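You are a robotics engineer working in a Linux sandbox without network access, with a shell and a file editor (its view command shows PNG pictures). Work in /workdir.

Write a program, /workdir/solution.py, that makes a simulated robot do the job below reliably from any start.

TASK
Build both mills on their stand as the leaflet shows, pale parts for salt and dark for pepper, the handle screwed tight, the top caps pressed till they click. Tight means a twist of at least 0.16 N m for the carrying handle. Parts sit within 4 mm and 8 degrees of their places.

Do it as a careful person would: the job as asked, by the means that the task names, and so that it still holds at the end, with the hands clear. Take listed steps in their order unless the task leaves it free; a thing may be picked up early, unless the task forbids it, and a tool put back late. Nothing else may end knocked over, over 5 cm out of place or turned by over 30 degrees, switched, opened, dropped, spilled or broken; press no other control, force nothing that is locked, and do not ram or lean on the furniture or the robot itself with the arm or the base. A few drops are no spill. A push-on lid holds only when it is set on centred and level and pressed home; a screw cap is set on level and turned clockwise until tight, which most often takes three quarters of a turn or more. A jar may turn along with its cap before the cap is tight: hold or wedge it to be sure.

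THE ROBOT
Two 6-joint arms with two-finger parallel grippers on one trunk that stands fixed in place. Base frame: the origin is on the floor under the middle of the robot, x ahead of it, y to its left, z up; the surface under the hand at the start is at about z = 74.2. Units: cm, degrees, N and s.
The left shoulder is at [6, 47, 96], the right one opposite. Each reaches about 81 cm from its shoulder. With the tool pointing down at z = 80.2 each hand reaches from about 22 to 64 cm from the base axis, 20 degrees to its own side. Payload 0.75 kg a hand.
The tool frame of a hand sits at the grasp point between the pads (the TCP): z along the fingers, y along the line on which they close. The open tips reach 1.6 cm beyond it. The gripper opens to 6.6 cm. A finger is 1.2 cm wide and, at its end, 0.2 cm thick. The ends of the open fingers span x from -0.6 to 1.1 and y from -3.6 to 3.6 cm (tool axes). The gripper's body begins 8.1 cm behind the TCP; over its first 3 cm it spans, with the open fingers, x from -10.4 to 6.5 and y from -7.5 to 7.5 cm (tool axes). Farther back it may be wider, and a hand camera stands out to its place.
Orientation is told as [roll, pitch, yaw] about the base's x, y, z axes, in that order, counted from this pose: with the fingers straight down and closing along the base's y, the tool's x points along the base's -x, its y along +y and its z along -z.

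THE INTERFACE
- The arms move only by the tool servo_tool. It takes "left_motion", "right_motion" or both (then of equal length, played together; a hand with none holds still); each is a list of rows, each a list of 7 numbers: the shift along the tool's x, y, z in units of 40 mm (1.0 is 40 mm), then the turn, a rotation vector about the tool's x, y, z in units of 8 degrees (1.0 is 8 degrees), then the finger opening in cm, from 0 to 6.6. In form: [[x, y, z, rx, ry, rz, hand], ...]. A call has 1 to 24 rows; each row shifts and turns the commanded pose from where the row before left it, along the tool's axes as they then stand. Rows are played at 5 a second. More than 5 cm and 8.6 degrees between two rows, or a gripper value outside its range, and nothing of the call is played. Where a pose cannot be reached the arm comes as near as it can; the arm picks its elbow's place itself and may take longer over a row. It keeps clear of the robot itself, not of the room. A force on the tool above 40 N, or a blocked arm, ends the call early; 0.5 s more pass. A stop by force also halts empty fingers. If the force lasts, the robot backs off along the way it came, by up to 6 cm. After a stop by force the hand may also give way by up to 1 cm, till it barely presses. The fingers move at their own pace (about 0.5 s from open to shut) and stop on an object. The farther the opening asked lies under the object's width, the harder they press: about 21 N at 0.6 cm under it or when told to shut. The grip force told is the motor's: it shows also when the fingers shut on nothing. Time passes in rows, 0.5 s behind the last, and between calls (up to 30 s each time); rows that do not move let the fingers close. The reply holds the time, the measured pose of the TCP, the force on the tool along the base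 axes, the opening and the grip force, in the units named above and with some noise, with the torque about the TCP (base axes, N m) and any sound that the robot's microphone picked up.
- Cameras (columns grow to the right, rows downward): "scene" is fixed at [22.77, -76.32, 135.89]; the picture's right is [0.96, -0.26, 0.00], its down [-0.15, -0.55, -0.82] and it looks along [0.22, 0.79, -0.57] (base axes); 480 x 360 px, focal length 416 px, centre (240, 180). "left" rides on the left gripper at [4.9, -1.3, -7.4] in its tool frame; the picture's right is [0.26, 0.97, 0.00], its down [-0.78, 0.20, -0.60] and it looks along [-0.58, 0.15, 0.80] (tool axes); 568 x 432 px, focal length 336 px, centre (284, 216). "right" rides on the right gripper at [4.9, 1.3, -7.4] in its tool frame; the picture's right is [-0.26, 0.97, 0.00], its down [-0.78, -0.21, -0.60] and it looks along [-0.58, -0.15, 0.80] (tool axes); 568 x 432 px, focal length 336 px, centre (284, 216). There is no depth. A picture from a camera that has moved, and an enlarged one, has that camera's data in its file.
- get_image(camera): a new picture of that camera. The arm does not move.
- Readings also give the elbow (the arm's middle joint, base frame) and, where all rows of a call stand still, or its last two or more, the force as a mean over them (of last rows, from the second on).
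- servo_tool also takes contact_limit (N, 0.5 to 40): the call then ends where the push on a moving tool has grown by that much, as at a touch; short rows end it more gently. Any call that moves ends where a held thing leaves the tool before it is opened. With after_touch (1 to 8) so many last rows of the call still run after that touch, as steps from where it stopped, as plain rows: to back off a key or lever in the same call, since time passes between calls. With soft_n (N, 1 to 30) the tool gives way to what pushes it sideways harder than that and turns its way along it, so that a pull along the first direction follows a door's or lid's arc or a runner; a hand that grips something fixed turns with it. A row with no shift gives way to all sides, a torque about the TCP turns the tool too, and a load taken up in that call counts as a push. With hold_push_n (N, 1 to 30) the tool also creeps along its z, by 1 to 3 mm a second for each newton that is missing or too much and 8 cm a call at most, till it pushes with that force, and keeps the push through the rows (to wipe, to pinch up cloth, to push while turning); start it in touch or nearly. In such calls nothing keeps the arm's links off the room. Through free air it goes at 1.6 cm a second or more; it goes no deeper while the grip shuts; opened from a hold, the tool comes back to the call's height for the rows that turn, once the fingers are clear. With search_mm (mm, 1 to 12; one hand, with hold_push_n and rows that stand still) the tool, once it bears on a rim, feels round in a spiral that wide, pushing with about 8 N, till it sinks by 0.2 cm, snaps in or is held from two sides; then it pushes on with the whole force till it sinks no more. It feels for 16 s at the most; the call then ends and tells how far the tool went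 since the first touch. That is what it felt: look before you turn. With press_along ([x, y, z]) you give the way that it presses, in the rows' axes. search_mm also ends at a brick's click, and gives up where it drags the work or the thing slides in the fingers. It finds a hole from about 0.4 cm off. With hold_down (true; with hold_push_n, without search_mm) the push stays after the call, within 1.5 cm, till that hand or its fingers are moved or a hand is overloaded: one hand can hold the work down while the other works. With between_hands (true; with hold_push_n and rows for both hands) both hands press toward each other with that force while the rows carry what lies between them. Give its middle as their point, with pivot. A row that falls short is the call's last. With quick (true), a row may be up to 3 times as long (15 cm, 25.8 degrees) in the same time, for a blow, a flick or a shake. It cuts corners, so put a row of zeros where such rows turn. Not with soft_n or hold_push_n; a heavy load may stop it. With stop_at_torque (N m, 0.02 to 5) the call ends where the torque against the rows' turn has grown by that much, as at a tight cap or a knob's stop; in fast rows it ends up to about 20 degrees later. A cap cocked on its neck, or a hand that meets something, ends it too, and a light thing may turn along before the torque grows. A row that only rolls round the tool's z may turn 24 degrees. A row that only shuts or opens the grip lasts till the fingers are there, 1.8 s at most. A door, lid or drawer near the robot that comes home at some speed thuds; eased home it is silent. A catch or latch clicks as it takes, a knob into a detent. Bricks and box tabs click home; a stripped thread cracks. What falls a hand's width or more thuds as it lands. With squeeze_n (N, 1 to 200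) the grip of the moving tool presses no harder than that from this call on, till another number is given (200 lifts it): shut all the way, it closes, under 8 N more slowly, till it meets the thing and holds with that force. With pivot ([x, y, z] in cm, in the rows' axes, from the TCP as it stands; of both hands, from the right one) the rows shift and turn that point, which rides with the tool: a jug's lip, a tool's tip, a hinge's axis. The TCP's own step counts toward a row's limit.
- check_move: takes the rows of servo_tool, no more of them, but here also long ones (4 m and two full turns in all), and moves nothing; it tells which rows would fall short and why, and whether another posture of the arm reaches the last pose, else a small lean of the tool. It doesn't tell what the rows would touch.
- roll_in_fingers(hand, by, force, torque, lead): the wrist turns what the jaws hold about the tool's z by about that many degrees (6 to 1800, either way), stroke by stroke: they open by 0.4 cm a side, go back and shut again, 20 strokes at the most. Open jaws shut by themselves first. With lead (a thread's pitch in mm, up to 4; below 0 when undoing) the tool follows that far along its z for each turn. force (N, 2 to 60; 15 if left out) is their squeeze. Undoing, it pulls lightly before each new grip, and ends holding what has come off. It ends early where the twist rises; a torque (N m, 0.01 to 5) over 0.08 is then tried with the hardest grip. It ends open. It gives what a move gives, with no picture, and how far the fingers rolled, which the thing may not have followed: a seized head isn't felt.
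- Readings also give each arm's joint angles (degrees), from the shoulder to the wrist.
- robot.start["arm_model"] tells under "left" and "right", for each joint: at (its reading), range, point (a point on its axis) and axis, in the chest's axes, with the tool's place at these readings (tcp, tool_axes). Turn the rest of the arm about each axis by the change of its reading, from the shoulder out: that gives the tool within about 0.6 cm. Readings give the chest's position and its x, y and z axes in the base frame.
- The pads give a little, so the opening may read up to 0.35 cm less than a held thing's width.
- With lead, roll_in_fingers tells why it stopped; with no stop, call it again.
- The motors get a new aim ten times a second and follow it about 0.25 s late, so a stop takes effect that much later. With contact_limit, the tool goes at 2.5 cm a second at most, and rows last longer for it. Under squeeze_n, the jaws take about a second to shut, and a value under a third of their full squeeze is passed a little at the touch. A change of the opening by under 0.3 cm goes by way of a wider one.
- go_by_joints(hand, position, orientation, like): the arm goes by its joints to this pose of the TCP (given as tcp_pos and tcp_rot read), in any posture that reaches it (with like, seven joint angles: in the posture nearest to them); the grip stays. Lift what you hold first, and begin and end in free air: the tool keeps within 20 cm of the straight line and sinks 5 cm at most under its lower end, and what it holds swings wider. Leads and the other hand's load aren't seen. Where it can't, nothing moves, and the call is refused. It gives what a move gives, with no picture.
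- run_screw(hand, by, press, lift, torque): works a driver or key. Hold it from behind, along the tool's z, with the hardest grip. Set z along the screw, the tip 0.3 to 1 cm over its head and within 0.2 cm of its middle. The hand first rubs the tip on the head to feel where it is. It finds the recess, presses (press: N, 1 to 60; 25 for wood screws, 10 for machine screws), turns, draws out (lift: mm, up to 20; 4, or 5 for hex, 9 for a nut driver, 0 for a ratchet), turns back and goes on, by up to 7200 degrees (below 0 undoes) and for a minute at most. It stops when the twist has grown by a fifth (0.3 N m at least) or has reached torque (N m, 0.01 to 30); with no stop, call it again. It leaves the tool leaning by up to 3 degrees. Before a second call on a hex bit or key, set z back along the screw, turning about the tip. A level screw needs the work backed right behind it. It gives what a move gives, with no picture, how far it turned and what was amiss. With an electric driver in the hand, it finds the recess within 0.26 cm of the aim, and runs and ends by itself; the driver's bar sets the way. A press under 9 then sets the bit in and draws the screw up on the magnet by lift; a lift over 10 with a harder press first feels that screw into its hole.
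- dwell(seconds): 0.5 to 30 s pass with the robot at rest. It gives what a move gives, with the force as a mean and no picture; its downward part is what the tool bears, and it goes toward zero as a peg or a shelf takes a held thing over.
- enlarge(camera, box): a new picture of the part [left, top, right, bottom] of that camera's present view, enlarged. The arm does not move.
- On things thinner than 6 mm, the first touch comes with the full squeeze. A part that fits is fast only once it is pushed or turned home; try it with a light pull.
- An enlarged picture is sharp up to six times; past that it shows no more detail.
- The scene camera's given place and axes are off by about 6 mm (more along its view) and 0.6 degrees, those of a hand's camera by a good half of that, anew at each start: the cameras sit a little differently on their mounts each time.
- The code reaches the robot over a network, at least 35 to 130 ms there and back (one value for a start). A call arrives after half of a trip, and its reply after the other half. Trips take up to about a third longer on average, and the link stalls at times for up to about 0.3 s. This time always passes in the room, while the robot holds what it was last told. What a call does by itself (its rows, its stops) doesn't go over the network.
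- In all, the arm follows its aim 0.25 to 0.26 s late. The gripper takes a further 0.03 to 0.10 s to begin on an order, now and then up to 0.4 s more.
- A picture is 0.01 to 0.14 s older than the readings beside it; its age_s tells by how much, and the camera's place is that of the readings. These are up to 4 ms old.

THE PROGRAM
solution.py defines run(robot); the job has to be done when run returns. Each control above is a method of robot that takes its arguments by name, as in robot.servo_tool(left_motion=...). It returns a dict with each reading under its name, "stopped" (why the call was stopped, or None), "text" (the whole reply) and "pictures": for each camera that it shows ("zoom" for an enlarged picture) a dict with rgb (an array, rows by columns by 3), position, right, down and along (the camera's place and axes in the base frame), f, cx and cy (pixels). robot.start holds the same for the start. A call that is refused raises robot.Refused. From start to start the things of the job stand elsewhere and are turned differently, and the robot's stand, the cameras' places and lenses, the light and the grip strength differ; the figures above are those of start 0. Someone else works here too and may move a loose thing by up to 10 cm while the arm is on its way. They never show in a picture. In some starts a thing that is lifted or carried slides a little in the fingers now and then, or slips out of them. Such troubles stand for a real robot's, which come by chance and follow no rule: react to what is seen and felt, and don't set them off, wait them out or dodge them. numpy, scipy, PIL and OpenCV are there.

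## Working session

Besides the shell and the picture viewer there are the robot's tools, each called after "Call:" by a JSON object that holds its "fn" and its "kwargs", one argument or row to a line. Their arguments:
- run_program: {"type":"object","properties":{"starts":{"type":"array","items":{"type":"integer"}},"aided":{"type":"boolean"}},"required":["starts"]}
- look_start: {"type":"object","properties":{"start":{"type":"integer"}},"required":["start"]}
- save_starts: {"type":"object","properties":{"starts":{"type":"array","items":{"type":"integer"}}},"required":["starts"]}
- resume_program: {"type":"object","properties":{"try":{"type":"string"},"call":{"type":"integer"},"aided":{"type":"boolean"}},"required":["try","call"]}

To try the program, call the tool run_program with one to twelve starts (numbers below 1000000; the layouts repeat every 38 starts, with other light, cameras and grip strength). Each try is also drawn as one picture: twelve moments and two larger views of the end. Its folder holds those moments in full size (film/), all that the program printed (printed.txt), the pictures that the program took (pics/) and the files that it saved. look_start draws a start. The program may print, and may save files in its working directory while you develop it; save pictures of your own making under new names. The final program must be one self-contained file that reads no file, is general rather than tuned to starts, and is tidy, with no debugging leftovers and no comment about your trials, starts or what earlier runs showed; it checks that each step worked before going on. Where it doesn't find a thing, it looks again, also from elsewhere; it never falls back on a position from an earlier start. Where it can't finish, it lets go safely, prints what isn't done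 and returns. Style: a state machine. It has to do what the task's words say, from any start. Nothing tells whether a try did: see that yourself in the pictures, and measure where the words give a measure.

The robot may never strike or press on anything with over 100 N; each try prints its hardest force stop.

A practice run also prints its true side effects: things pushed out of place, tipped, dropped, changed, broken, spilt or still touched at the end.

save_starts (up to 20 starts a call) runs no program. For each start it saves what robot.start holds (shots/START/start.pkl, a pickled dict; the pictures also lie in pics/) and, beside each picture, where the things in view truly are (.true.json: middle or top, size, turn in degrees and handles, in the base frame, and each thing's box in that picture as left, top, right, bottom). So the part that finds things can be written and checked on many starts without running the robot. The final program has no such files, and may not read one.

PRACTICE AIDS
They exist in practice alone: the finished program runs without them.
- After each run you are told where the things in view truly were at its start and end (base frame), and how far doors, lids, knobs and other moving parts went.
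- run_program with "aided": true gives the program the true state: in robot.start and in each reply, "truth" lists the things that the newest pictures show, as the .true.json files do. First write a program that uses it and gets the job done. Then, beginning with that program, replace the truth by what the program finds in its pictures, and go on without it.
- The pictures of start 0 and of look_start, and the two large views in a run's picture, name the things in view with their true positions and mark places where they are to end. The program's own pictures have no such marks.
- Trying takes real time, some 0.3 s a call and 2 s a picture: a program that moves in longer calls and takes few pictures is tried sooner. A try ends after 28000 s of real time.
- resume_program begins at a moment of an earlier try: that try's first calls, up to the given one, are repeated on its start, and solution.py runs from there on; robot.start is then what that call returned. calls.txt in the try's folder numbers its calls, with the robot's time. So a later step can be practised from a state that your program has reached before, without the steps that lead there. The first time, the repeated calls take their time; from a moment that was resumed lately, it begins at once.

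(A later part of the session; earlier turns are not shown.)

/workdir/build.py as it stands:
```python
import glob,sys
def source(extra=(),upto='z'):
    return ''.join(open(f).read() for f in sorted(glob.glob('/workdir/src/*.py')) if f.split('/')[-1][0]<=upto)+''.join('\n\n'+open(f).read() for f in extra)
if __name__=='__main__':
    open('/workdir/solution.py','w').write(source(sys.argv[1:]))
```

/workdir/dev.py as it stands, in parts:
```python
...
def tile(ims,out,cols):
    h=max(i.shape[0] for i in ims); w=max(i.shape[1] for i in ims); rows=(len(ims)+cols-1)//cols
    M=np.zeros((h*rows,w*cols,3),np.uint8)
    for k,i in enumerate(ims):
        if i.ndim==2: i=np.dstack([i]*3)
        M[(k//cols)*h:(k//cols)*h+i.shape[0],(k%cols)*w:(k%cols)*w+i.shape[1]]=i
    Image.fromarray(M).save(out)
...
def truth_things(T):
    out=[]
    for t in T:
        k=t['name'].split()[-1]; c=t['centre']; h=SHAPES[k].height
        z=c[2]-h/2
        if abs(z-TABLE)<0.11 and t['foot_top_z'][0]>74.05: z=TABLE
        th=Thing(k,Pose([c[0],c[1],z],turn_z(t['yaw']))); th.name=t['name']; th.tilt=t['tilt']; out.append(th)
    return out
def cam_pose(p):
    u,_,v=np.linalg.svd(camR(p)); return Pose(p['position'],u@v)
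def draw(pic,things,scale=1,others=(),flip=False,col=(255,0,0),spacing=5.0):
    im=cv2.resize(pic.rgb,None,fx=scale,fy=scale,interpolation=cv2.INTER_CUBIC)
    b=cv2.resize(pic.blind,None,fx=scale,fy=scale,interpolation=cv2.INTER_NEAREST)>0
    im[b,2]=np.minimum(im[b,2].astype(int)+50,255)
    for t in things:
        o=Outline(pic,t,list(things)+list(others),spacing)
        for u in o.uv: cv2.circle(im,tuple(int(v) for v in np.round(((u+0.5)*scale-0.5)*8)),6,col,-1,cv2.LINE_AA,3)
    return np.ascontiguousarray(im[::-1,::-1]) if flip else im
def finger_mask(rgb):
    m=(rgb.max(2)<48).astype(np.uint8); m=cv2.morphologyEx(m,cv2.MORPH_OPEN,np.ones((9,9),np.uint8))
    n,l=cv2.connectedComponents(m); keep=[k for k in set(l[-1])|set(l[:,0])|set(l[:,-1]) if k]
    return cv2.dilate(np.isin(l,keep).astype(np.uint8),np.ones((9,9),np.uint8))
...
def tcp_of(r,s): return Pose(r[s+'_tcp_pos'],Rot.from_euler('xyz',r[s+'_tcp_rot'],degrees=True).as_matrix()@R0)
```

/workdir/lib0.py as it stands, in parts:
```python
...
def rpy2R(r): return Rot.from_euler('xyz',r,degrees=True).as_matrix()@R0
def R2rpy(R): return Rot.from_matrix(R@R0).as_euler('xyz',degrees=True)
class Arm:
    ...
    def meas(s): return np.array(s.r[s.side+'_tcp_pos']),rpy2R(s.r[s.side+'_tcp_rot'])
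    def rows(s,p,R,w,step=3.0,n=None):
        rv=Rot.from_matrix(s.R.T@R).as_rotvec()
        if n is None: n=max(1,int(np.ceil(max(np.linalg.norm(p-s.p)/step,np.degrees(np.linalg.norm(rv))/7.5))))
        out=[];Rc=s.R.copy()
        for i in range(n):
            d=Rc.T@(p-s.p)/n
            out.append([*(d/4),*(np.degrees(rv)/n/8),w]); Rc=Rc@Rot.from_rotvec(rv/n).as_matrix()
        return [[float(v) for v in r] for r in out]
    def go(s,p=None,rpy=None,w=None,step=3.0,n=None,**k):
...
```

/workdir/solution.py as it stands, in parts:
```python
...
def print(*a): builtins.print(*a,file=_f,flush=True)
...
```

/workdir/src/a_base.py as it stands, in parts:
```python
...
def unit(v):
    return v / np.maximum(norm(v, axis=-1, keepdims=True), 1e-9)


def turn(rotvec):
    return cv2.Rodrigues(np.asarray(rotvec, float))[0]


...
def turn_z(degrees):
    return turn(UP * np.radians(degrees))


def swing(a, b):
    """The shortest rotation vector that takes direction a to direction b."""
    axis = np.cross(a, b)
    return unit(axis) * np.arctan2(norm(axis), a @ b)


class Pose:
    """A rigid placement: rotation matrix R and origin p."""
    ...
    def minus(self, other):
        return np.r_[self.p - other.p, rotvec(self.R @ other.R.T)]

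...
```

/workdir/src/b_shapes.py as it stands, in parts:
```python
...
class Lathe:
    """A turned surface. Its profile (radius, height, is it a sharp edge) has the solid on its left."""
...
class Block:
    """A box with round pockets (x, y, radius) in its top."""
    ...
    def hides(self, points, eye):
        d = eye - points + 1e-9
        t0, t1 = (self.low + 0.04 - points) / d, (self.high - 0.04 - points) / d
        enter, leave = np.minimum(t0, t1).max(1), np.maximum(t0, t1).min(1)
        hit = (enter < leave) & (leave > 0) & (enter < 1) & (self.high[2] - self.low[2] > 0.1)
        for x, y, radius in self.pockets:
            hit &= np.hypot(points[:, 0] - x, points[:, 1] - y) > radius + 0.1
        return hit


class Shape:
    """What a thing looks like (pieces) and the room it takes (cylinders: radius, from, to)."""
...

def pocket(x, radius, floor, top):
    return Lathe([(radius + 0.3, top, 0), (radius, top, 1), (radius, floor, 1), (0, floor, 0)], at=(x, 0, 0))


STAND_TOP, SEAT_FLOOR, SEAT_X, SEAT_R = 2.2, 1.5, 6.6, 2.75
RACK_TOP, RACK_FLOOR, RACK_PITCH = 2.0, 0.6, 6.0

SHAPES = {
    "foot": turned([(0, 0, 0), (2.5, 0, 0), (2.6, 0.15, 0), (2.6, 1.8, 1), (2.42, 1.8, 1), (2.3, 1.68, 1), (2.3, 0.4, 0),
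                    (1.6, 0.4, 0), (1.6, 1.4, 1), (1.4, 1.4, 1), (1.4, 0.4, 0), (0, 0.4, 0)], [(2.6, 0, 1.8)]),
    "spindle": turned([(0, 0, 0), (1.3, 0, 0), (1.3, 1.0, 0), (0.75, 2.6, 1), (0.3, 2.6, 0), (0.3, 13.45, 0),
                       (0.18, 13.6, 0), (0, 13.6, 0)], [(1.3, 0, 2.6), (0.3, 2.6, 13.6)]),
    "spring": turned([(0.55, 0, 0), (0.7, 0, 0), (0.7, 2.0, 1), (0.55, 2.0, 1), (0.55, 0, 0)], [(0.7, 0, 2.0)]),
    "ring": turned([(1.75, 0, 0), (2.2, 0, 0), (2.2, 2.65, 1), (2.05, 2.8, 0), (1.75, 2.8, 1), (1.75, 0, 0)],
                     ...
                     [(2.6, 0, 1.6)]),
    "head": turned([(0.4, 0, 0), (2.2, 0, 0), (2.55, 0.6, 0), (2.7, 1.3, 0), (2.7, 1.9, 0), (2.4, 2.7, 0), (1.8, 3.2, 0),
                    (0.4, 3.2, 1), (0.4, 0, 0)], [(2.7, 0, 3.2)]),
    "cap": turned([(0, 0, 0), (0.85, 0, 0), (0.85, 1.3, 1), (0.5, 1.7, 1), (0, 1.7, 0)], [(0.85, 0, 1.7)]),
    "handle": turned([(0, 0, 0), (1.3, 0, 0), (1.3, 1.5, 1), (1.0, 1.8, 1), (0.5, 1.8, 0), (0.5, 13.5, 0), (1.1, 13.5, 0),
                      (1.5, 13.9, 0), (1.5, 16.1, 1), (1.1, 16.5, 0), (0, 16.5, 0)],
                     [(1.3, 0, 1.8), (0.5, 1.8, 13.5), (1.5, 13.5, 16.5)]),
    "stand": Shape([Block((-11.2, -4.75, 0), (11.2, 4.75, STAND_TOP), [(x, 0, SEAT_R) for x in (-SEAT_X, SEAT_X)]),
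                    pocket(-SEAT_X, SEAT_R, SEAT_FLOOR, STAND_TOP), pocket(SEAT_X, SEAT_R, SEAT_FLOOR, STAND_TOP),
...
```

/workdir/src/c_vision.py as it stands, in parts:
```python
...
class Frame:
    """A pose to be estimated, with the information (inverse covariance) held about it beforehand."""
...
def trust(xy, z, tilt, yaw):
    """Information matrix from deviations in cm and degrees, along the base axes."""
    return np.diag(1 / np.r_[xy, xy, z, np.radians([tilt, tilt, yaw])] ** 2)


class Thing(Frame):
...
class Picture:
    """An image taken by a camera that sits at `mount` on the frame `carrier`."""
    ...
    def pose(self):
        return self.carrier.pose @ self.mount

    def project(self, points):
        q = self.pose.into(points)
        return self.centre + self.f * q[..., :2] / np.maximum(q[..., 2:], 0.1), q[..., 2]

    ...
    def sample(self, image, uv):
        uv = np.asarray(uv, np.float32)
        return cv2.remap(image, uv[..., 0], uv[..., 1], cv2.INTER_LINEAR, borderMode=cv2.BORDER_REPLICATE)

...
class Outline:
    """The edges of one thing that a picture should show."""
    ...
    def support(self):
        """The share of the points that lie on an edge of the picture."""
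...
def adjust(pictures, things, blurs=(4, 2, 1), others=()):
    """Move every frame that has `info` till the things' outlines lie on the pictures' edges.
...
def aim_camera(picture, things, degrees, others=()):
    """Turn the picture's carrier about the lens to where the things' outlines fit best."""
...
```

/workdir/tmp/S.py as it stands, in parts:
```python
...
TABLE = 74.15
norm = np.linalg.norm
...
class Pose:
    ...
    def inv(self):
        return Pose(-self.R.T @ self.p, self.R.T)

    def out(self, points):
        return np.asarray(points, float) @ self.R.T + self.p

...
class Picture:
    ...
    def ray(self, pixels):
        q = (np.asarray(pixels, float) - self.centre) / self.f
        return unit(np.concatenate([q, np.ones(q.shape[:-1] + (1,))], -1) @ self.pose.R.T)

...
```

```bash
cd /workdir; cat > t2.py <<'E'
from dev import *
O=pickle.load(open('tmp/poses.pkl','rb'))
def skew(v): return np.array([[0,-v[2],v[1]],[v[2],0,-v[0]],[-v[1],v[0],0]])
def chain(m,q):
    T=Pose([0,0,96]); P=[];A=[]
    for j in range(7):
        if j==2: continue
        p,a=np.array(m['point'][j]),unit(np.array(m['axis'][j]))
        P.append(T.out(p));A.append(T.R@a); R=turn(a*np.radians(q[j]-m['at'][j])); T=T@Pose(p-R@p,R)
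    return np.array(P),np.array(A),T@Pose(m['tcp'],np.array(m['tool_axes']).T)
def basis(m,q,tool,use):
    P,A,T=chain(m,q); J=np.c_[np.cross(A,tool.p-P),A].T*np.pi/180
    cols=[J];sd=[np.full(6,2.0)]
    if 'mount' in use:
        cam=tool.R@np.array([4.9,0,-7.4])
        cols.append(np.r_[tool.R,np.zeros((3,3))]);sd.append([.3]*3)
        cols.append(np.r_[skew(cam)@tool.R,tool.R]*np.pi/180);sd.append([.35]*3)
    if 'base' in use:
        cols.append(np.r_[np.eye(3),np.zeros((3,3))]);sd.append([.3]*3)
        cols.append(np.r_[-skew(tool.p-P[1]),np.eye(3)][:,:2]*np.pi/180);sd.append([.3]*2)
    if 'grav' in use:
        ms=[(0.8,(P[1]+P[2])/2,1),(0.7,(P[2]+P[4])/2,2),(0.8,tool.out([0,0,-12]),5)]
        tau=np.array([sum(np.cross(c-P[j],[0,0,-m_*9.81])@A[j] for m_,c,k in ms if k>=j)/100 for j in range(6)])
        cols.append((J*tau)[:,1:5]);sd.append([.3,.3,1,1])
    if 'scale' in use:
        qq=np.radians(np.delete(q,2))
        cols.append(J*np.sin(qq));sd.append([1]*6);cols.append(J*np.cos(qq));sd.append([1]*6)
    return np.hstack(cols),np.concatenate(sd)
for use in (['mount'],['mount','base'],['mount','grav'],['mount','base','grav'],['mount','base','grav','scale']):
  print(use)
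  for st in (0,4):
    m=pickle.load(open(f'shots/{st}/start.pkl','rb'))['arm_model']
    for s in ('right','left'):
        D=[o for o in O if o[0]==st and o[1]==s and o[7]>0.445]
        H=0;g=0;rows=[]
        for _,_,r,tool,true,mount,cov,sup in D:
            B,sd=basis(m[s],r[s+'_joint angles'],tool,use); e=true.minus(tool)
            W=np.linalg.inv(cov+np.diag(np.r_[[.03]*3,[.001]*3]**2)); H=H+B.T@W@B; g=g+B.T@W@e; rows.append((B,e,tool))
        x=np.linalg.solve(H+np.diag(1/sd**2),g)
        res=np.array([e-B@x for B,e,_ in rows]); res[:,3:]=np.degrees([r[3:]@t.R for r,(_,_,t) in zip(res,rows)])
        print('  ',st,s[0],'rms',np.sqrt((res**2).mean(0)),'x',x[:21] if len(use)<4 else '')
        if use==['mount','base','grav'] and st==0 and s=='right': print(res)
E
python3 t2.py
```

```text
['mount']
   0 r rms [0.08 0.05 0.07 0.12 0.18 0.1 ] x [-0.82  0.06 -0.07  2.38  0.05 -2.86 -0.16 -0.02 -0.04 -0.02 -0.04 -0.1 ]
   0 l rms [0.23 0.13 0.14 0.39 0.42 0.23] x [-1.13  0.47 -0.75  2.54  1.95 -4.58 -0.14  0.07  0.01  0.26 -0.3   0.17]
   4 r rms [0.09 0.1  0.06 0.2  0.32 0.07] x [ 0.36  1.05 -1.15 -1.87  1.84 -0.83 -0.76  0.23  0.14 -0.2   0.17 -0.03]
   4 l rms [0.22 0.16 0.23 0.24 0.39 0.19] x [ 1.08 -0.99  1.64 -1.96 -3.01 -0.29 -0.02 -0.34  0.37 -0.07  0.19  0.07]
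['mount', 'base']
   0 r rms [0.08 0.05 0.07 0.13 0.18 0.09] x [-0.78  0.18 -0.1   2.39 -0.03 -2.82 -0.13  0.    0.02 -0.02 -0.13 -0.11  0.01 -0.07  0.19 -0.06  0.05]
   0 l rms [0.24 0.1  0.13 0.37 0.39 0.13] x [-0.64 -0.82  0.13  2.57  1.82 -4.23 -0.15 -0.2   0.12 -0.05 -0.14  0.17  0.78  0.23 -0.04  0.06  0.59]
   4 r rms [0.09 0.1  0.08 0.17 0.3  0.06] x [ 0.46  0.13 -0.23 -1.76  1.7  -0.76 -0.69  0.21  0.3  -0.26  0.05 -0.02  0.39  0.2   0.19 -0.32  0.12]
   4 l rms [0.15 0.08 0.12 0.22 0.33 0.11] x [ 0.73  0.98 -0.05 -2.   -2.82 -0.57 -0.01 -0.15  0.21  0.18  0.04  0.03 -0.91  0.16  0.14 -0.05 -0.48]
['mount', 'grav']
   0 r rms [0.08 0.05 0.07 0.12 0.18 0.09] x [-0.82  0.08  0.02  2.37  0.04 -2.86 -0.15 -0.02 -0.06 -0.03 -0.04 -0.1   0.   -0.03 -0.44 -0.09]
   0 l rms [0.23 0.14 0.14 0.39 0.37 0.22] x [-1.11  1.03 -1.29  2.54  1.96 -4.58 -0.16  0.09  0.02  0.28 -0.31  0.16 -0.1   0.16 -0.08 -0.13]
   4 r rms [0.08 0.1  0.07 0.21 0.27 0.06] x [ 0.37  1.55 -1.43 -1.87  1.83 -0.82 -0.79  0.21  0.17 -0.22  0.19 -0.04 -0.09  0.1  -0.32 -0.1 ]
   4 l rms [0.2  0.17 0.15 0.22 0.46 0.18] x [ 1.08 -1.96  1.86 -1.98 -3.07 -0.28  0.03 -0.36  0.39 -0.1   0.24  0.06  0.16 -0.06 -0.17  0.31]
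['mount', 'base', 'grav']
   0 r rms [0.08 0.05 0.07 0.13 0.18 0.09] x [-0.76  0.28 -0.04  2.4  -0.05 -2.81 -0.14  0.    0.04 -0.02 -0.1  -0.1  -0.01 -0.11  0.22 -0.08  0.06 -0.01 -0.04 -0.26  0.09]
[[-0.03  0.08  0.09  0.13  0.12  0.07]
 [ 0.04 -0.    0.01 -0.05  0.01  0.01]
 [ 0.06 -0.01  0.04 -0.16  0.04 -0.09]
 [-0.01 -0.01 -0.05  0.09 -0.04 -0.04]
 [ 0.06 -0.01 -0.01 -0.08 -0.01 -0.03]
 [-0.04  0.05  0.12  0.05  0.22  0.11]
 [ 0.04 -0.07 -0.   -0.11  0.01 -0.11]
 [-0.01  0.02  0.02  0.06 -0.05  0.06]
 [-0.22 -0.05 -0.1   0.24 -0.15  0.13]
 [-0.15 -0.08 -0.1   0.17 -0.41 -0.24]
 [-0.14  0.05 -0.04  0.25 -0.32 -0.03]
 [ 0.02  0.03  0.02 -0.01  0.05 -0.03]
 [-0.04 -0.07 -0.05 -0.04 -0.09 -0.05]
 [-0.07 -0.   -0.14 -0.06 -0.2   0.04]
 [ 0.01 -0.07 -0.07  0.07 -0.23  0.04]
 [-0.    0.06  0.07  0.12  0.17  0.06]]
   0 l rms [0.24 0.1  0.12 0.37 0.35 0.13] x [-0.64 -0.04 -0.43  2.57  1.77 -4.24 -0.17 -0.2   0.19 -0.06 -0.15  0.17  0.65  0.35  0.1  -0.12  0.41 -0.04  0.09  0.36  0.2 ]
   4 r rms [0.09 0.09 0.07 0.18 0.26 0.06] x [ 0.47  0.72 -0.43 -1.76  1.65 -0.75 -0.71  0.21  0.35 -0.27  0.05 -0.03  0.28  0.09  0.28 -0.25  0.01 -0.04 -0.01 -0.06  0.15]
   4 l rms [0.14 0.08 0.11 0.22 0.32 0.1 ] x [ 0.74  1.03 -0.49 -2.02 -2.86 -0.56 -0.02 -0.15  0.23  0.17  0.07  0.03 -0.94  0.18  0.17 -0.05 -0.45 -0.01  0.12 -0.25  0.11]
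['mount', 'base', 'grav', 'scale']
   0 r rms [0.08 0.05 0.07 0.13 0.17 0.08] x 
   0 l rms [0.23 0.11 0.12 0.36 0.33 0.12] x 
   4 r rms [0.08 0.09 0.07 0.18 0.24 0.06] x 
   4 l rms [0.13 0.08 0.11 0.21 0.33 0.09] x 
```

View /workdir/tmp/m.png

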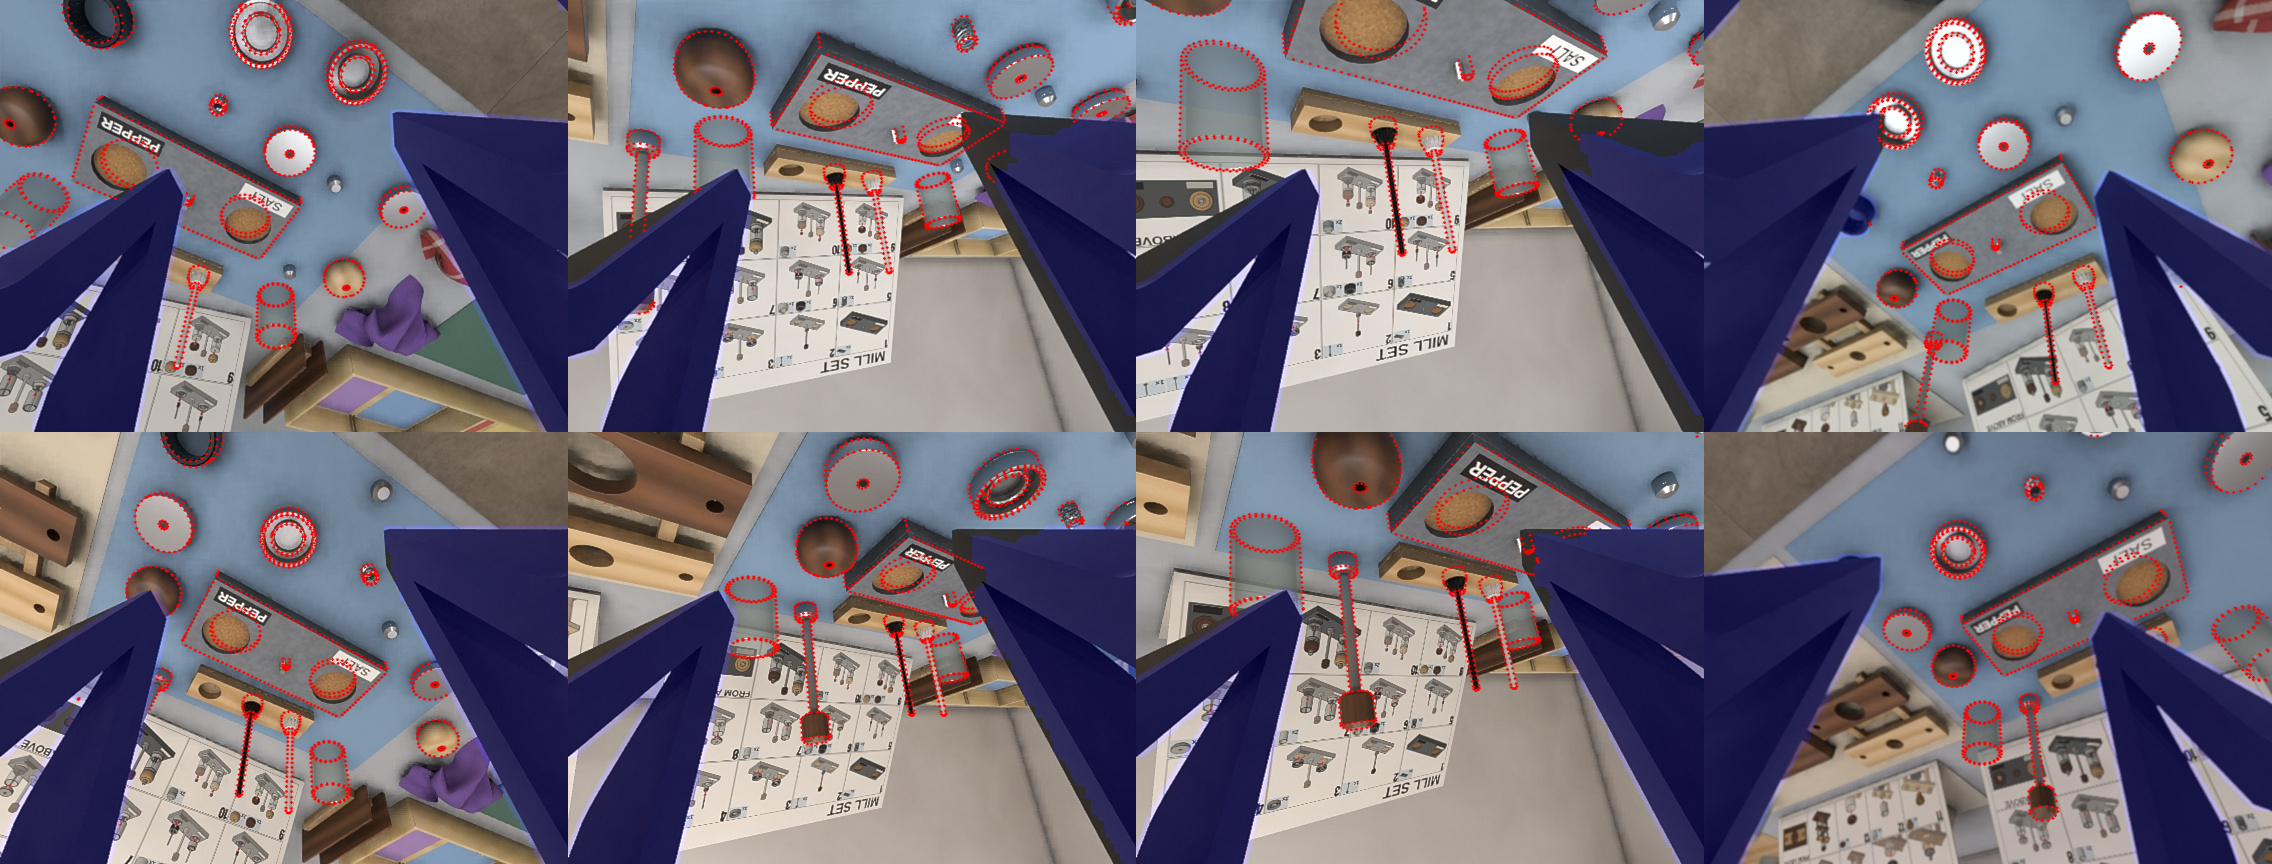

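```bash
cd /workdir; cat > t3.py <<'E'
from dev import *
O=pickle.load(open('tmp/poses.pkl','rb'))
L=pickle.load(open('runs/006_start0/log.pkl','rb'))
def rect(pic,c,z,w,h,s):
    x,y=np.meshgrid(np.arange(-w*s,w*s)/s,np.arange(-h*s,h*s)/s)
    X=np.dstack([c[0]-y,c[1]-x,z+0*x]); uv,_=pic.project(X)
    im=pic.sample(pic.rgb,uv).copy()
    for k in range(-w,w+1):
        for j in range(-h,h+1): cv2.circle(im,((k+w)*s,(j+h)*s),2 if k and j else 3,(255,0,0) if k%5 and j%5 else (0,255,0),-1)
    return im
ims=[]
for k,c,z in ((2,(49.2,-5.5),76.35),(12,(49.2,-5.5),76.35),(2,(61.5,-5.5),76.15),(12,(61.5,-5.5),76.15)):
    s,r,g=L[k]; o=O[k]; pic=Picture(g['pictures'][s],Frame(o[4]),o[5]); ims.append(rect(pic,c,z,12,6 if c[0]<50 else 6,32))
tile(ims,'tmp/m.png',2)
E
python3 t3.py
```

```text
(no output)
```

View /workdir/tmp/m.png

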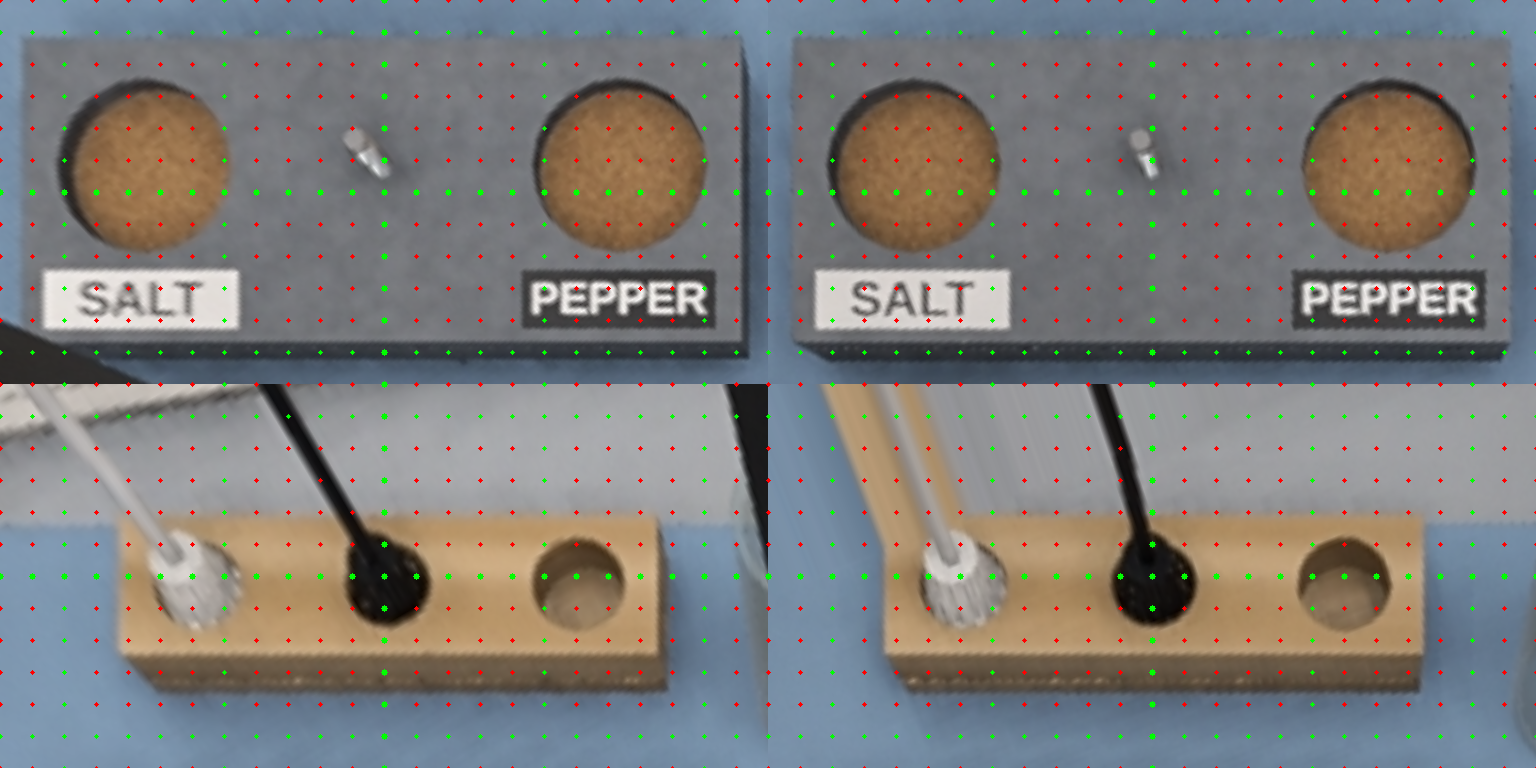

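```bash
cd /workdir; python3 - <<'E'
import re
s=open('src/b_shapes.py').read()
s=s.replace('''def pocket(x, radius, floor, top):
    return Lathe([(radius + 0.3, top, 0), (radius, top, 1), (radius, floor, 1), (0, floor, 0)], at=(x, 0, 0))


STAND_TOP, SEAT_FLOOR, SEAT_X, SEAT_R = 2.2, 1.5, 6.6, 2.75
RACK_TOP, RACK_FLOOR, RACK_PITCH = 2.0, 0.6, 6.0
''','''def pocketed(length, width, top, floor, pockets):
    return [Block((-length / 2, -width / 2, 0), (length / 2, width / 2, top), pockets)] + [
        Lathe([(r + 0.3, top, 0), (r, top, 1), (r, floor, 1), (0, floor, 0)], at=(x, y, 0)) for x, y, r in pockets]


STAND_TOP, SEAT_FLOOR, SEAT_X, SEAT_Y = 2.2, 1.5, 7.5, 0.85
RACK_TOP, RACK_FLOOR, RACK_PITCH = 1.8, 0.6, 6.0
''')
i=s.index('    "stand": Shape(')
s=s[:i]+'''    "stand": Shape(pocketed(22.4, 9.5, STAND_TOP, SEAT_FLOOR, [(x, SEAT_Y, 2.73) for x in (-SEAT_X, SEAT_X)])
                   + [Block((x - 3.05, -4.25, STAND_TOP), (x + 3.05, -2.45, STAND_TOP + 0.03)) for x in (-SEAT_X, SEAT_X)]
                   + [Lathe([(0.4, STAND_TOP, 0), (0.4, 3.8, 0), (0.28, 4.0, 1), (0, 4.0, 0)], at=(0, SEAT_Y, 0))],
                   [(12.2, 0, 4.0)]),
    "rack": Shape(pocketed(17.0, 4.4, RACK_TOP, RACK_FLOOR, [(k * RACK_PITCH, 0, 1.45) for k in (-1, 0, 1)]),
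                  [(8.8, 0, RACK_TOP)]),
}
'''
open('src/b_shapes.py','w').write(s)
E
cat > t4.py <<'E'
from dev import *
L=pickle.load(open('runs/007_start0/log.pkl','rb'))
OUT=[];ims=[]
KIND=dict(stud='stand',recess='stand',cone='spindle',nut='handle',knob='handle',tip='spindle')
for k,(name,s,r,g,z) in enumerate(L):
    p=g['pictures'][s]; tool=tcp_of(r,s); mount=tool.inv()@cam_pose(p)
    fr=Frame(tool,trust(1,1,4,4)); fr.expected=tool
    pic=Picture(p,fr,mount); pic.blind=finger_mask(pic.rgb)
    T=truth_things(g['truth']); T.append(Thing('rack',Pose([61.5,-5.5,TABLE],turn_z(-90))))
    T.append(Thing('cap',Pose([40.4,8.3,TABLE]),trust(1,.02,.1,.1)))
    sc=aim_camera(pic,T[:-1],6); cov=adjust([pic],T[:-1],(6,4,2,1.5,1))
    zp=Picture(z['pictures']['zoom'],fr,mount)
    kind=KIND.get(name,name); th=min([t for t in T if t.kind==kind],key=lambda t:norm(swing(unit(t.middle-zp.pose.p),zp.ray(zp.size/2))))
    if kind=='cap':
        d=zp.ray([568-375,432-160]); P=zp.pose.p+d*(TABLE+.85-zp.pose.p[2])/d[2]; th.pose.p[:2]=P[:2]; print('cap',P)
    th.info=trust(.3,.02 ,1,.1); fr.info=None; p0=th.pose
    adjust([zp],[th],(6,4,2,1.5,1),others=T); print(k,name,th.pose.minus(p0),Outline(zp,th,T).support())
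    OUT.append((name,z['pictures']['zoom'],zp.pose,th.kind,th.pose,pic.rgb,p))
    ims.append(draw(zp,[th],1,T,True,spacing=7))
pickle.dump(OUT,open('tmp/zooms.pkl','wb'))
tile([ims[i][:,50:520] for i in (0,1,2,4,5,6,7,9,10,12,13,14,15,16,17,20)],'tmp/m.png',4)
E
python3 t4.py
```

```text
0 foot [ 0.03 -0.01 -0.   -0.01  0.02 -0.  ] 0.6387957906780669
1 foot [-0.03 -0.02 -0.02 -0.01  0.03 -0.  ] 0.6511962298909164
2 spring [ 0.04  0.09 -0.01  0.01 -0.01 -0.  ] 0.6458789101715414
3 spring [ 0.06  0.08 -0.    0.   -0.03  0.  ] 0.6902008741676662
4 ring [ 0.06  0.02 -0.02  0.   -0.   -0.  ] 0.7701594496041142
5 ring [ 0.02  0.01 -0.01 -0.01 -0.    0.  ] 0.7188591186008787
6 head [ 0.07  0.05  0.02  0.01 -0.02  0.  ] 0.6404572780733971
7 collar [0.03 0.05 0.   0.   0.   0.  ] 0.7858591601316125
8 collar [-0.05  0.   -0.03 -0.01  0.02 -0.  ] 0.730030178369434
9 stud [ 0.06  0.06 -0.    0.01 -0.04  0.  ] 0.7594093207314435
10 recess [ 0.22  0.27  0.01  0.   -0.   -0.  ] 0.6289906286508158
11 recess [ 0.03  0.14 -0.    0.01 -0.   -0.  ] 0.721937356892348
12 cone [-0.29 -0.18  0.    0.02 -0.02 -0.  ] 0.6734777812190096
13 barrel [ 0.03 -0.02 -0.01 -0.   -0.01  0.  ] 0.557204625404126
14 nut [-0.05 -0.1   0.   -0.02 -0.01  0.  ] 0.4325896781325328
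15 knob [-0.01  0.01  0.02  0.   -0.    0.  ] 0.7864907167821145
16 tip [ 0.1   0.06  0.   -0.    0.    0.  ] 0.9616170134163385
cap [40.72  8.04 75.  ]
17 cap [ 0.15 -0.04 -0.    0.    0.    0.  ] 0.7494585322031333
18 ring [ 0.01 -0.   -0.01 -0.   -0.01  0.  ] 0.8319857159890901
19 head [ 0.07 -0.08  0.02 -0.04 -0.02 -0.  ] 0.4936981054414995
20 cone [-0.28  0.27  0.   -0.02 -0.01 -0.  ] 0.5876418782802643
```

View /workdir/tmp/m.png

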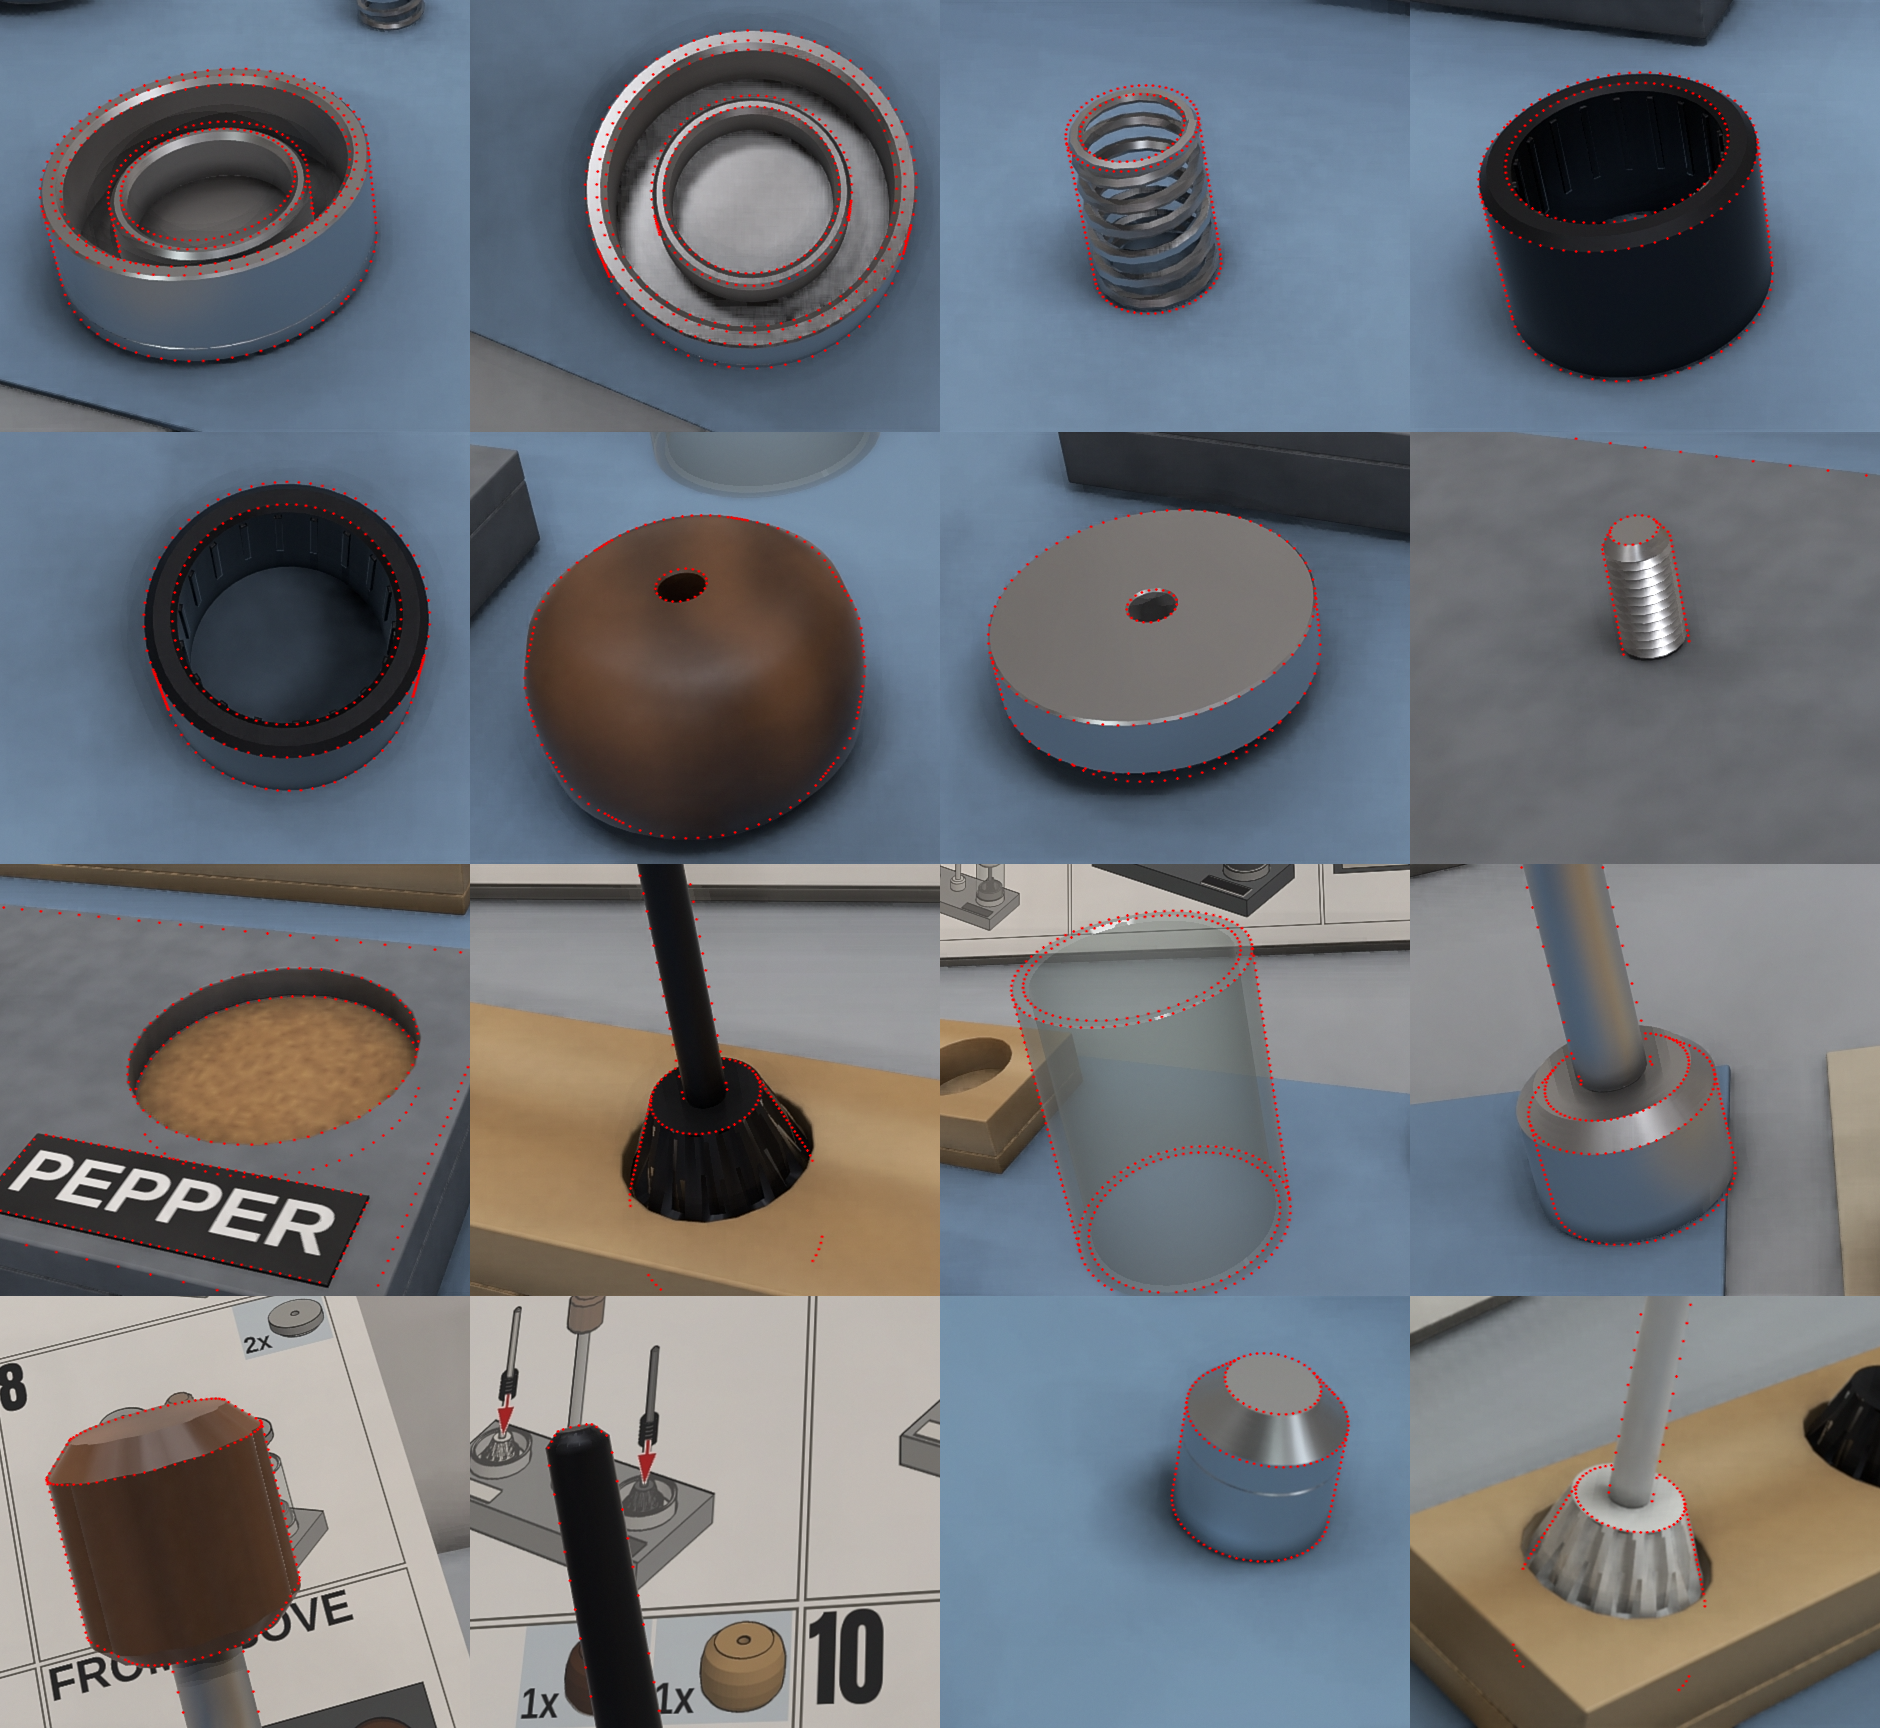

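```bash
cd /workdir; python3 - <<'E'
s=open('src/b_shapes.py').read()
s=s.replace('''        for x, y, radius in self.pockets:
            hit &= np.hypot(points[:, 0] - x, points[:, 1] - y) > radius + 0.1
        return hit''','''        at_top = points + d * (self.high[2] - points[:, 2:]) / d[:, 2:]
        for x, y, radius in self.pockets:
            hit &= np.hypot(at_top[:, 0] - x, at_top[:, 1] - y) > radius + 0.02
        return hit''')
s=s.replace('''Lathe([(r + 0.3, top, 0), (r, top, 1), (r, floor, 1), (0, floor, 0)], at=(x, y, 0)) for''','''Lathe([(r + 1, top, 0), (r, top, 1), (r, floor, 1), (0, floor, 0)], (x, y, 0), False) for''')
s=s.replace("(1.6, 0.4, 0), (1.6, 1.4, 1), (1.4, 1.4, 1), (1.4, 0.4, 0)","(1.6, 0.4, 0), (1.6, 1.3, 1), (1.48, 1.3, 0), (1.4, 1.2, 1), (1.4, 0.4, 0)")
s=s.replace("(1.3, 1.0, 0), (0.75, 2.6, 1), (0.3, 2.6, 0)","(1.3, 1.0, 0), (0.78, 2.4, 1), (0.3, 2.4, 0)").replace("[(1.3, 0, 2.6), (0.3, 2.6, 13.6)]","[(1.3, 0, 2.4), (0.3, 2.4, 13.6)]")
s=s.replace("(0.7, 0, 0), (0.7, 2.0, 1), (0.55, 2.0, 1)","(0.68, 0, 0), (0.68, 1.96, 1), (0.55, 1.96, 1)")
s=s.replace("(2.2, 0, 0), (2.55, 0.6, 0), (2.7, 1.3, 0)","(2.3, 0, 0), (2.6, 0.5, 0), (2.7, 1.2, 0)")
s=s.replace("(1.3, 0, 0), (1.3, 1.5, 1), (1.0, 1.8, 1), (0.5, 1.8, 0), (0.5, 13.5, 0)","(1.4, 0, 0), (1.4, 1.5, 1), (1.1, 1.8, 1), (0.45, 1.8, 0), (0.45, 13.5, 0)").replace("[(1.3, 0, 1.8), (0.5, 1.8, 13.5)","[(1.4, 0, 1.8), (0.45, 1.8, 13.5)")
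open('src/b_shapes.py','w').write(s)
E
cat lib0.py > solution.py; cat >> solution.py <<'E'
import builtins
_f=open('out.txt','w')
def print(*a): builtins.print(*a,file=_f,flush=True)
LOG=[];FR=[];FI=[]
def lean_rpy(az,th,roll=0):
    return R2rpy(Rot.from_euler('z',az,degrees=True).as_matrix()@rpy2R([0,-th,0])@Rot.from_euler('z',roll,degrees=True).as_matrix())
def proj(p,X):
    Q=(np.asarray(X,float)-p['position'])@np.array([p['right'],p['down'],p['along']]).T
    return np.array([p['cx']+p['f']*Q[0]/Q[2],p['cy']+p['f']*Q[1]/Q[2]]),Q[2]
def zoom(robot,cam,p,X,size):
    u,d=proj(p,X); h=max(size*p['f']/d,p['rgb'].shape[0]/6)/2; w=h*p['rgb'].shape[1]/p['rgb'].shape[0]
    u=np.clip(u,[w,h],[p['rgb'].shape[1]-w,p['rgb'].shape[0]-h])
    return robot.enlarge(camera=cam,box=[float(v) for v in (u[0]-w,u[1]-h,u[0]+w,u[1]+h)])
def run(robot):
    L=Arm(robot,'left'); A=Arm(robot,'right'); sc=robot.start['pictures']['scene']
    L.go([25,38,108],lean_rpy(-20,0))
    def shot():
        r=robot.dwell(seconds=0.5); m,R=A.meas()
        LOG.append((r,zoom(robot,'scene',sc,m-R[:,2]*7,26)['pictures']['zoom']))
    for yaw in range(-90,181,30):
        A.go([42,-12,92],[0,0,yaw]); shot()
    A.go([42,-12,94],[0,0,45])
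    for az,th in ((0,75),(75,55)):
        A.go([48,-12,98],lean_rpy(az,th))
        for roll in (-90,-45,0,45,90):
            A.go([48,-12,98],lean_rpy(az,th,roll)); shot()
        A.go([48,-12,98],lean_rpy(az,th))
    for arm,sg in ((A,1),(L,-1)):
        arm.go([44,-sg*22,108],lean_rpy(sg*20,45))
        for w in (6.6,5.2,4,3,1.6,0.6):
            arm.go(w=w,n=4); r=robot.dwell(seconds=0.5); FI.append((arm.side,r,robot.get_image(camera=arm.side)['pictures'][arm.side]))
        arm.go(w=6.6,n=3); arm.go([25,-sg*38,108],lean_rpy(sg*20,0))
    rng=np.random.default_rng(0)
    for base,az,th in (([48,-12,95],40,30),([52,-3,98],45,40),([34,-20,88],60,25)):
        A.go([A.p[0],A.p[1],100]);A.go([base[0],base[1],100],lean_rpy(az,th)); A.go(base)
        for k in range(30):
            r=A.go(np.array(base)+rng.normal(size=3)*(1.2 if k<15 else 0.4),n=2); FR.append((A.p.copy(),A.R.copy(),r))
            if k%5==0: r=A.go(); FR.append((A.p.copy(),A.R.copy(),r))
    pickle.dump((LOG,FI,FR),open('log.pkl','wb'))
E
```

```text
(no output)
```

Call:
{"fn": "run_program", "kwargs": {
  "starts": [0]
}}

```text
start 0: the program ran to its end; ended at 231 s after 225 calls; force stops 0; side effects: none; picture: runs/008_start0/film.png
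truly, at the start (base frame, cm): mill stand middle [49.2, -5.5, 76.1], turned -90.0 degrees; mill foot middle [30.3, 2.5, 75.0], turned -44.0 degrees; salt spindle middle [61.5, 0.5, 81.5], turned -90.0 degrees; mill spring middle [39.4, -7.0, 75.1], turned -65.0 degrees; grinding ring middle [30.5, 16.7, 75.6], turned -164.0 degrees; mill barrel middle [60.9, 12.2, 77.6], turned -173.0 degrees; guide collar middle [39.2, 16.7, 75.0], turned -98.0 degrees; salt head middle [51.9, 17.7, 75.7], turned -77.0 degrees; mill foot middle [32.0, -6.5, 75.0], turned -90.0 degrees; pepper spindle middle [61.5, -5.5, 81.5], turned -90.0 degrees; mill spring middle [32.8, -27.1, 75.1], turned 34.0 degrees; grinding ring middle [37.7, -18.3, 75.6], turned 87.0 degrees; mill barrel middle [59.1, -19.6, 77.6], turned -67.0 degrees; guide collar middle [40.0, 1.4, 75.0], turned -4.0 degrees; pepper head middle [49.9, -22.4, 75.7], turned 89.0 degrees; carrying handle middle [62.5, -26.2, 82.4], turned -108.0 degrees
truly, at the end (base frame, cm): mill stand middle [49.2, -5.5, 76.1], turned -90.0 degrees; mill foot middle [30.3, 2.5, 75.0], turned -44.0 degrees; salt spindle middle [61.5, 0.5, 81.5], turned -90.0 degrees; mill spring middle [39.4, -7.0, 75.1], turned -65.0 degrees; grinding ring middle [30.5, 16.7, 75.6], turned -164.0 degrees; mill barrel middle [60.9, 12.2, 77.6], turned -173.0 degrees; guide collar middle [39.2, 16.7, 75.0], turned -98.0 degrees; salt head middle [51.9, 17.7, 75.7], turned -77.0 degrees; mill foot middle [32.0, -6.5, 75.0], turned -90.0 degrees; pepper spindle middle [61.5, -5.5, 81.5], turned -90.0 degrees; mill spring middle [32.8, -27.1, 75.1], turned 34.0 degrees; grinding ring middle [37.7, -18.3, 75.6], turned 87.0 degrees; mill barrel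 middle [59.1, -19.6, 77.6], turned -67.0 degrees; guide collar middle [40.0, 1.4, 75.0], turned -4.0 degrees; pepper head middle [49.9, -22.4, 75.7], turned 89.0 degrees; carrying handle middle [62.5, -26.2, 82.4], turned -108.0 degrees
```

```bash
cd /workdir; python3 - <<'E'
from dev import *
import glob
LOG,FI,FR=pickle.load(open(sorted(glob.glob('runs/*/log.pkl'))[-1],'rb'))
tile([cv2.resize(l[1]['rgb'],None,fx=.8,fy=.8) for l in LOG],'tmp/m.png',5)
tile([f[2]['rgb'] for f in FI[:6]],'tmp/m2.png',3)
print([f[1][f[0]+'_width'] for f in FI])
E
```

```text
[6.58, 5.21, 3.99, 3.0, 1.6, 0.63, 6.58, 5.22, 4.0, 2.99, 1.61, 0.61]
```

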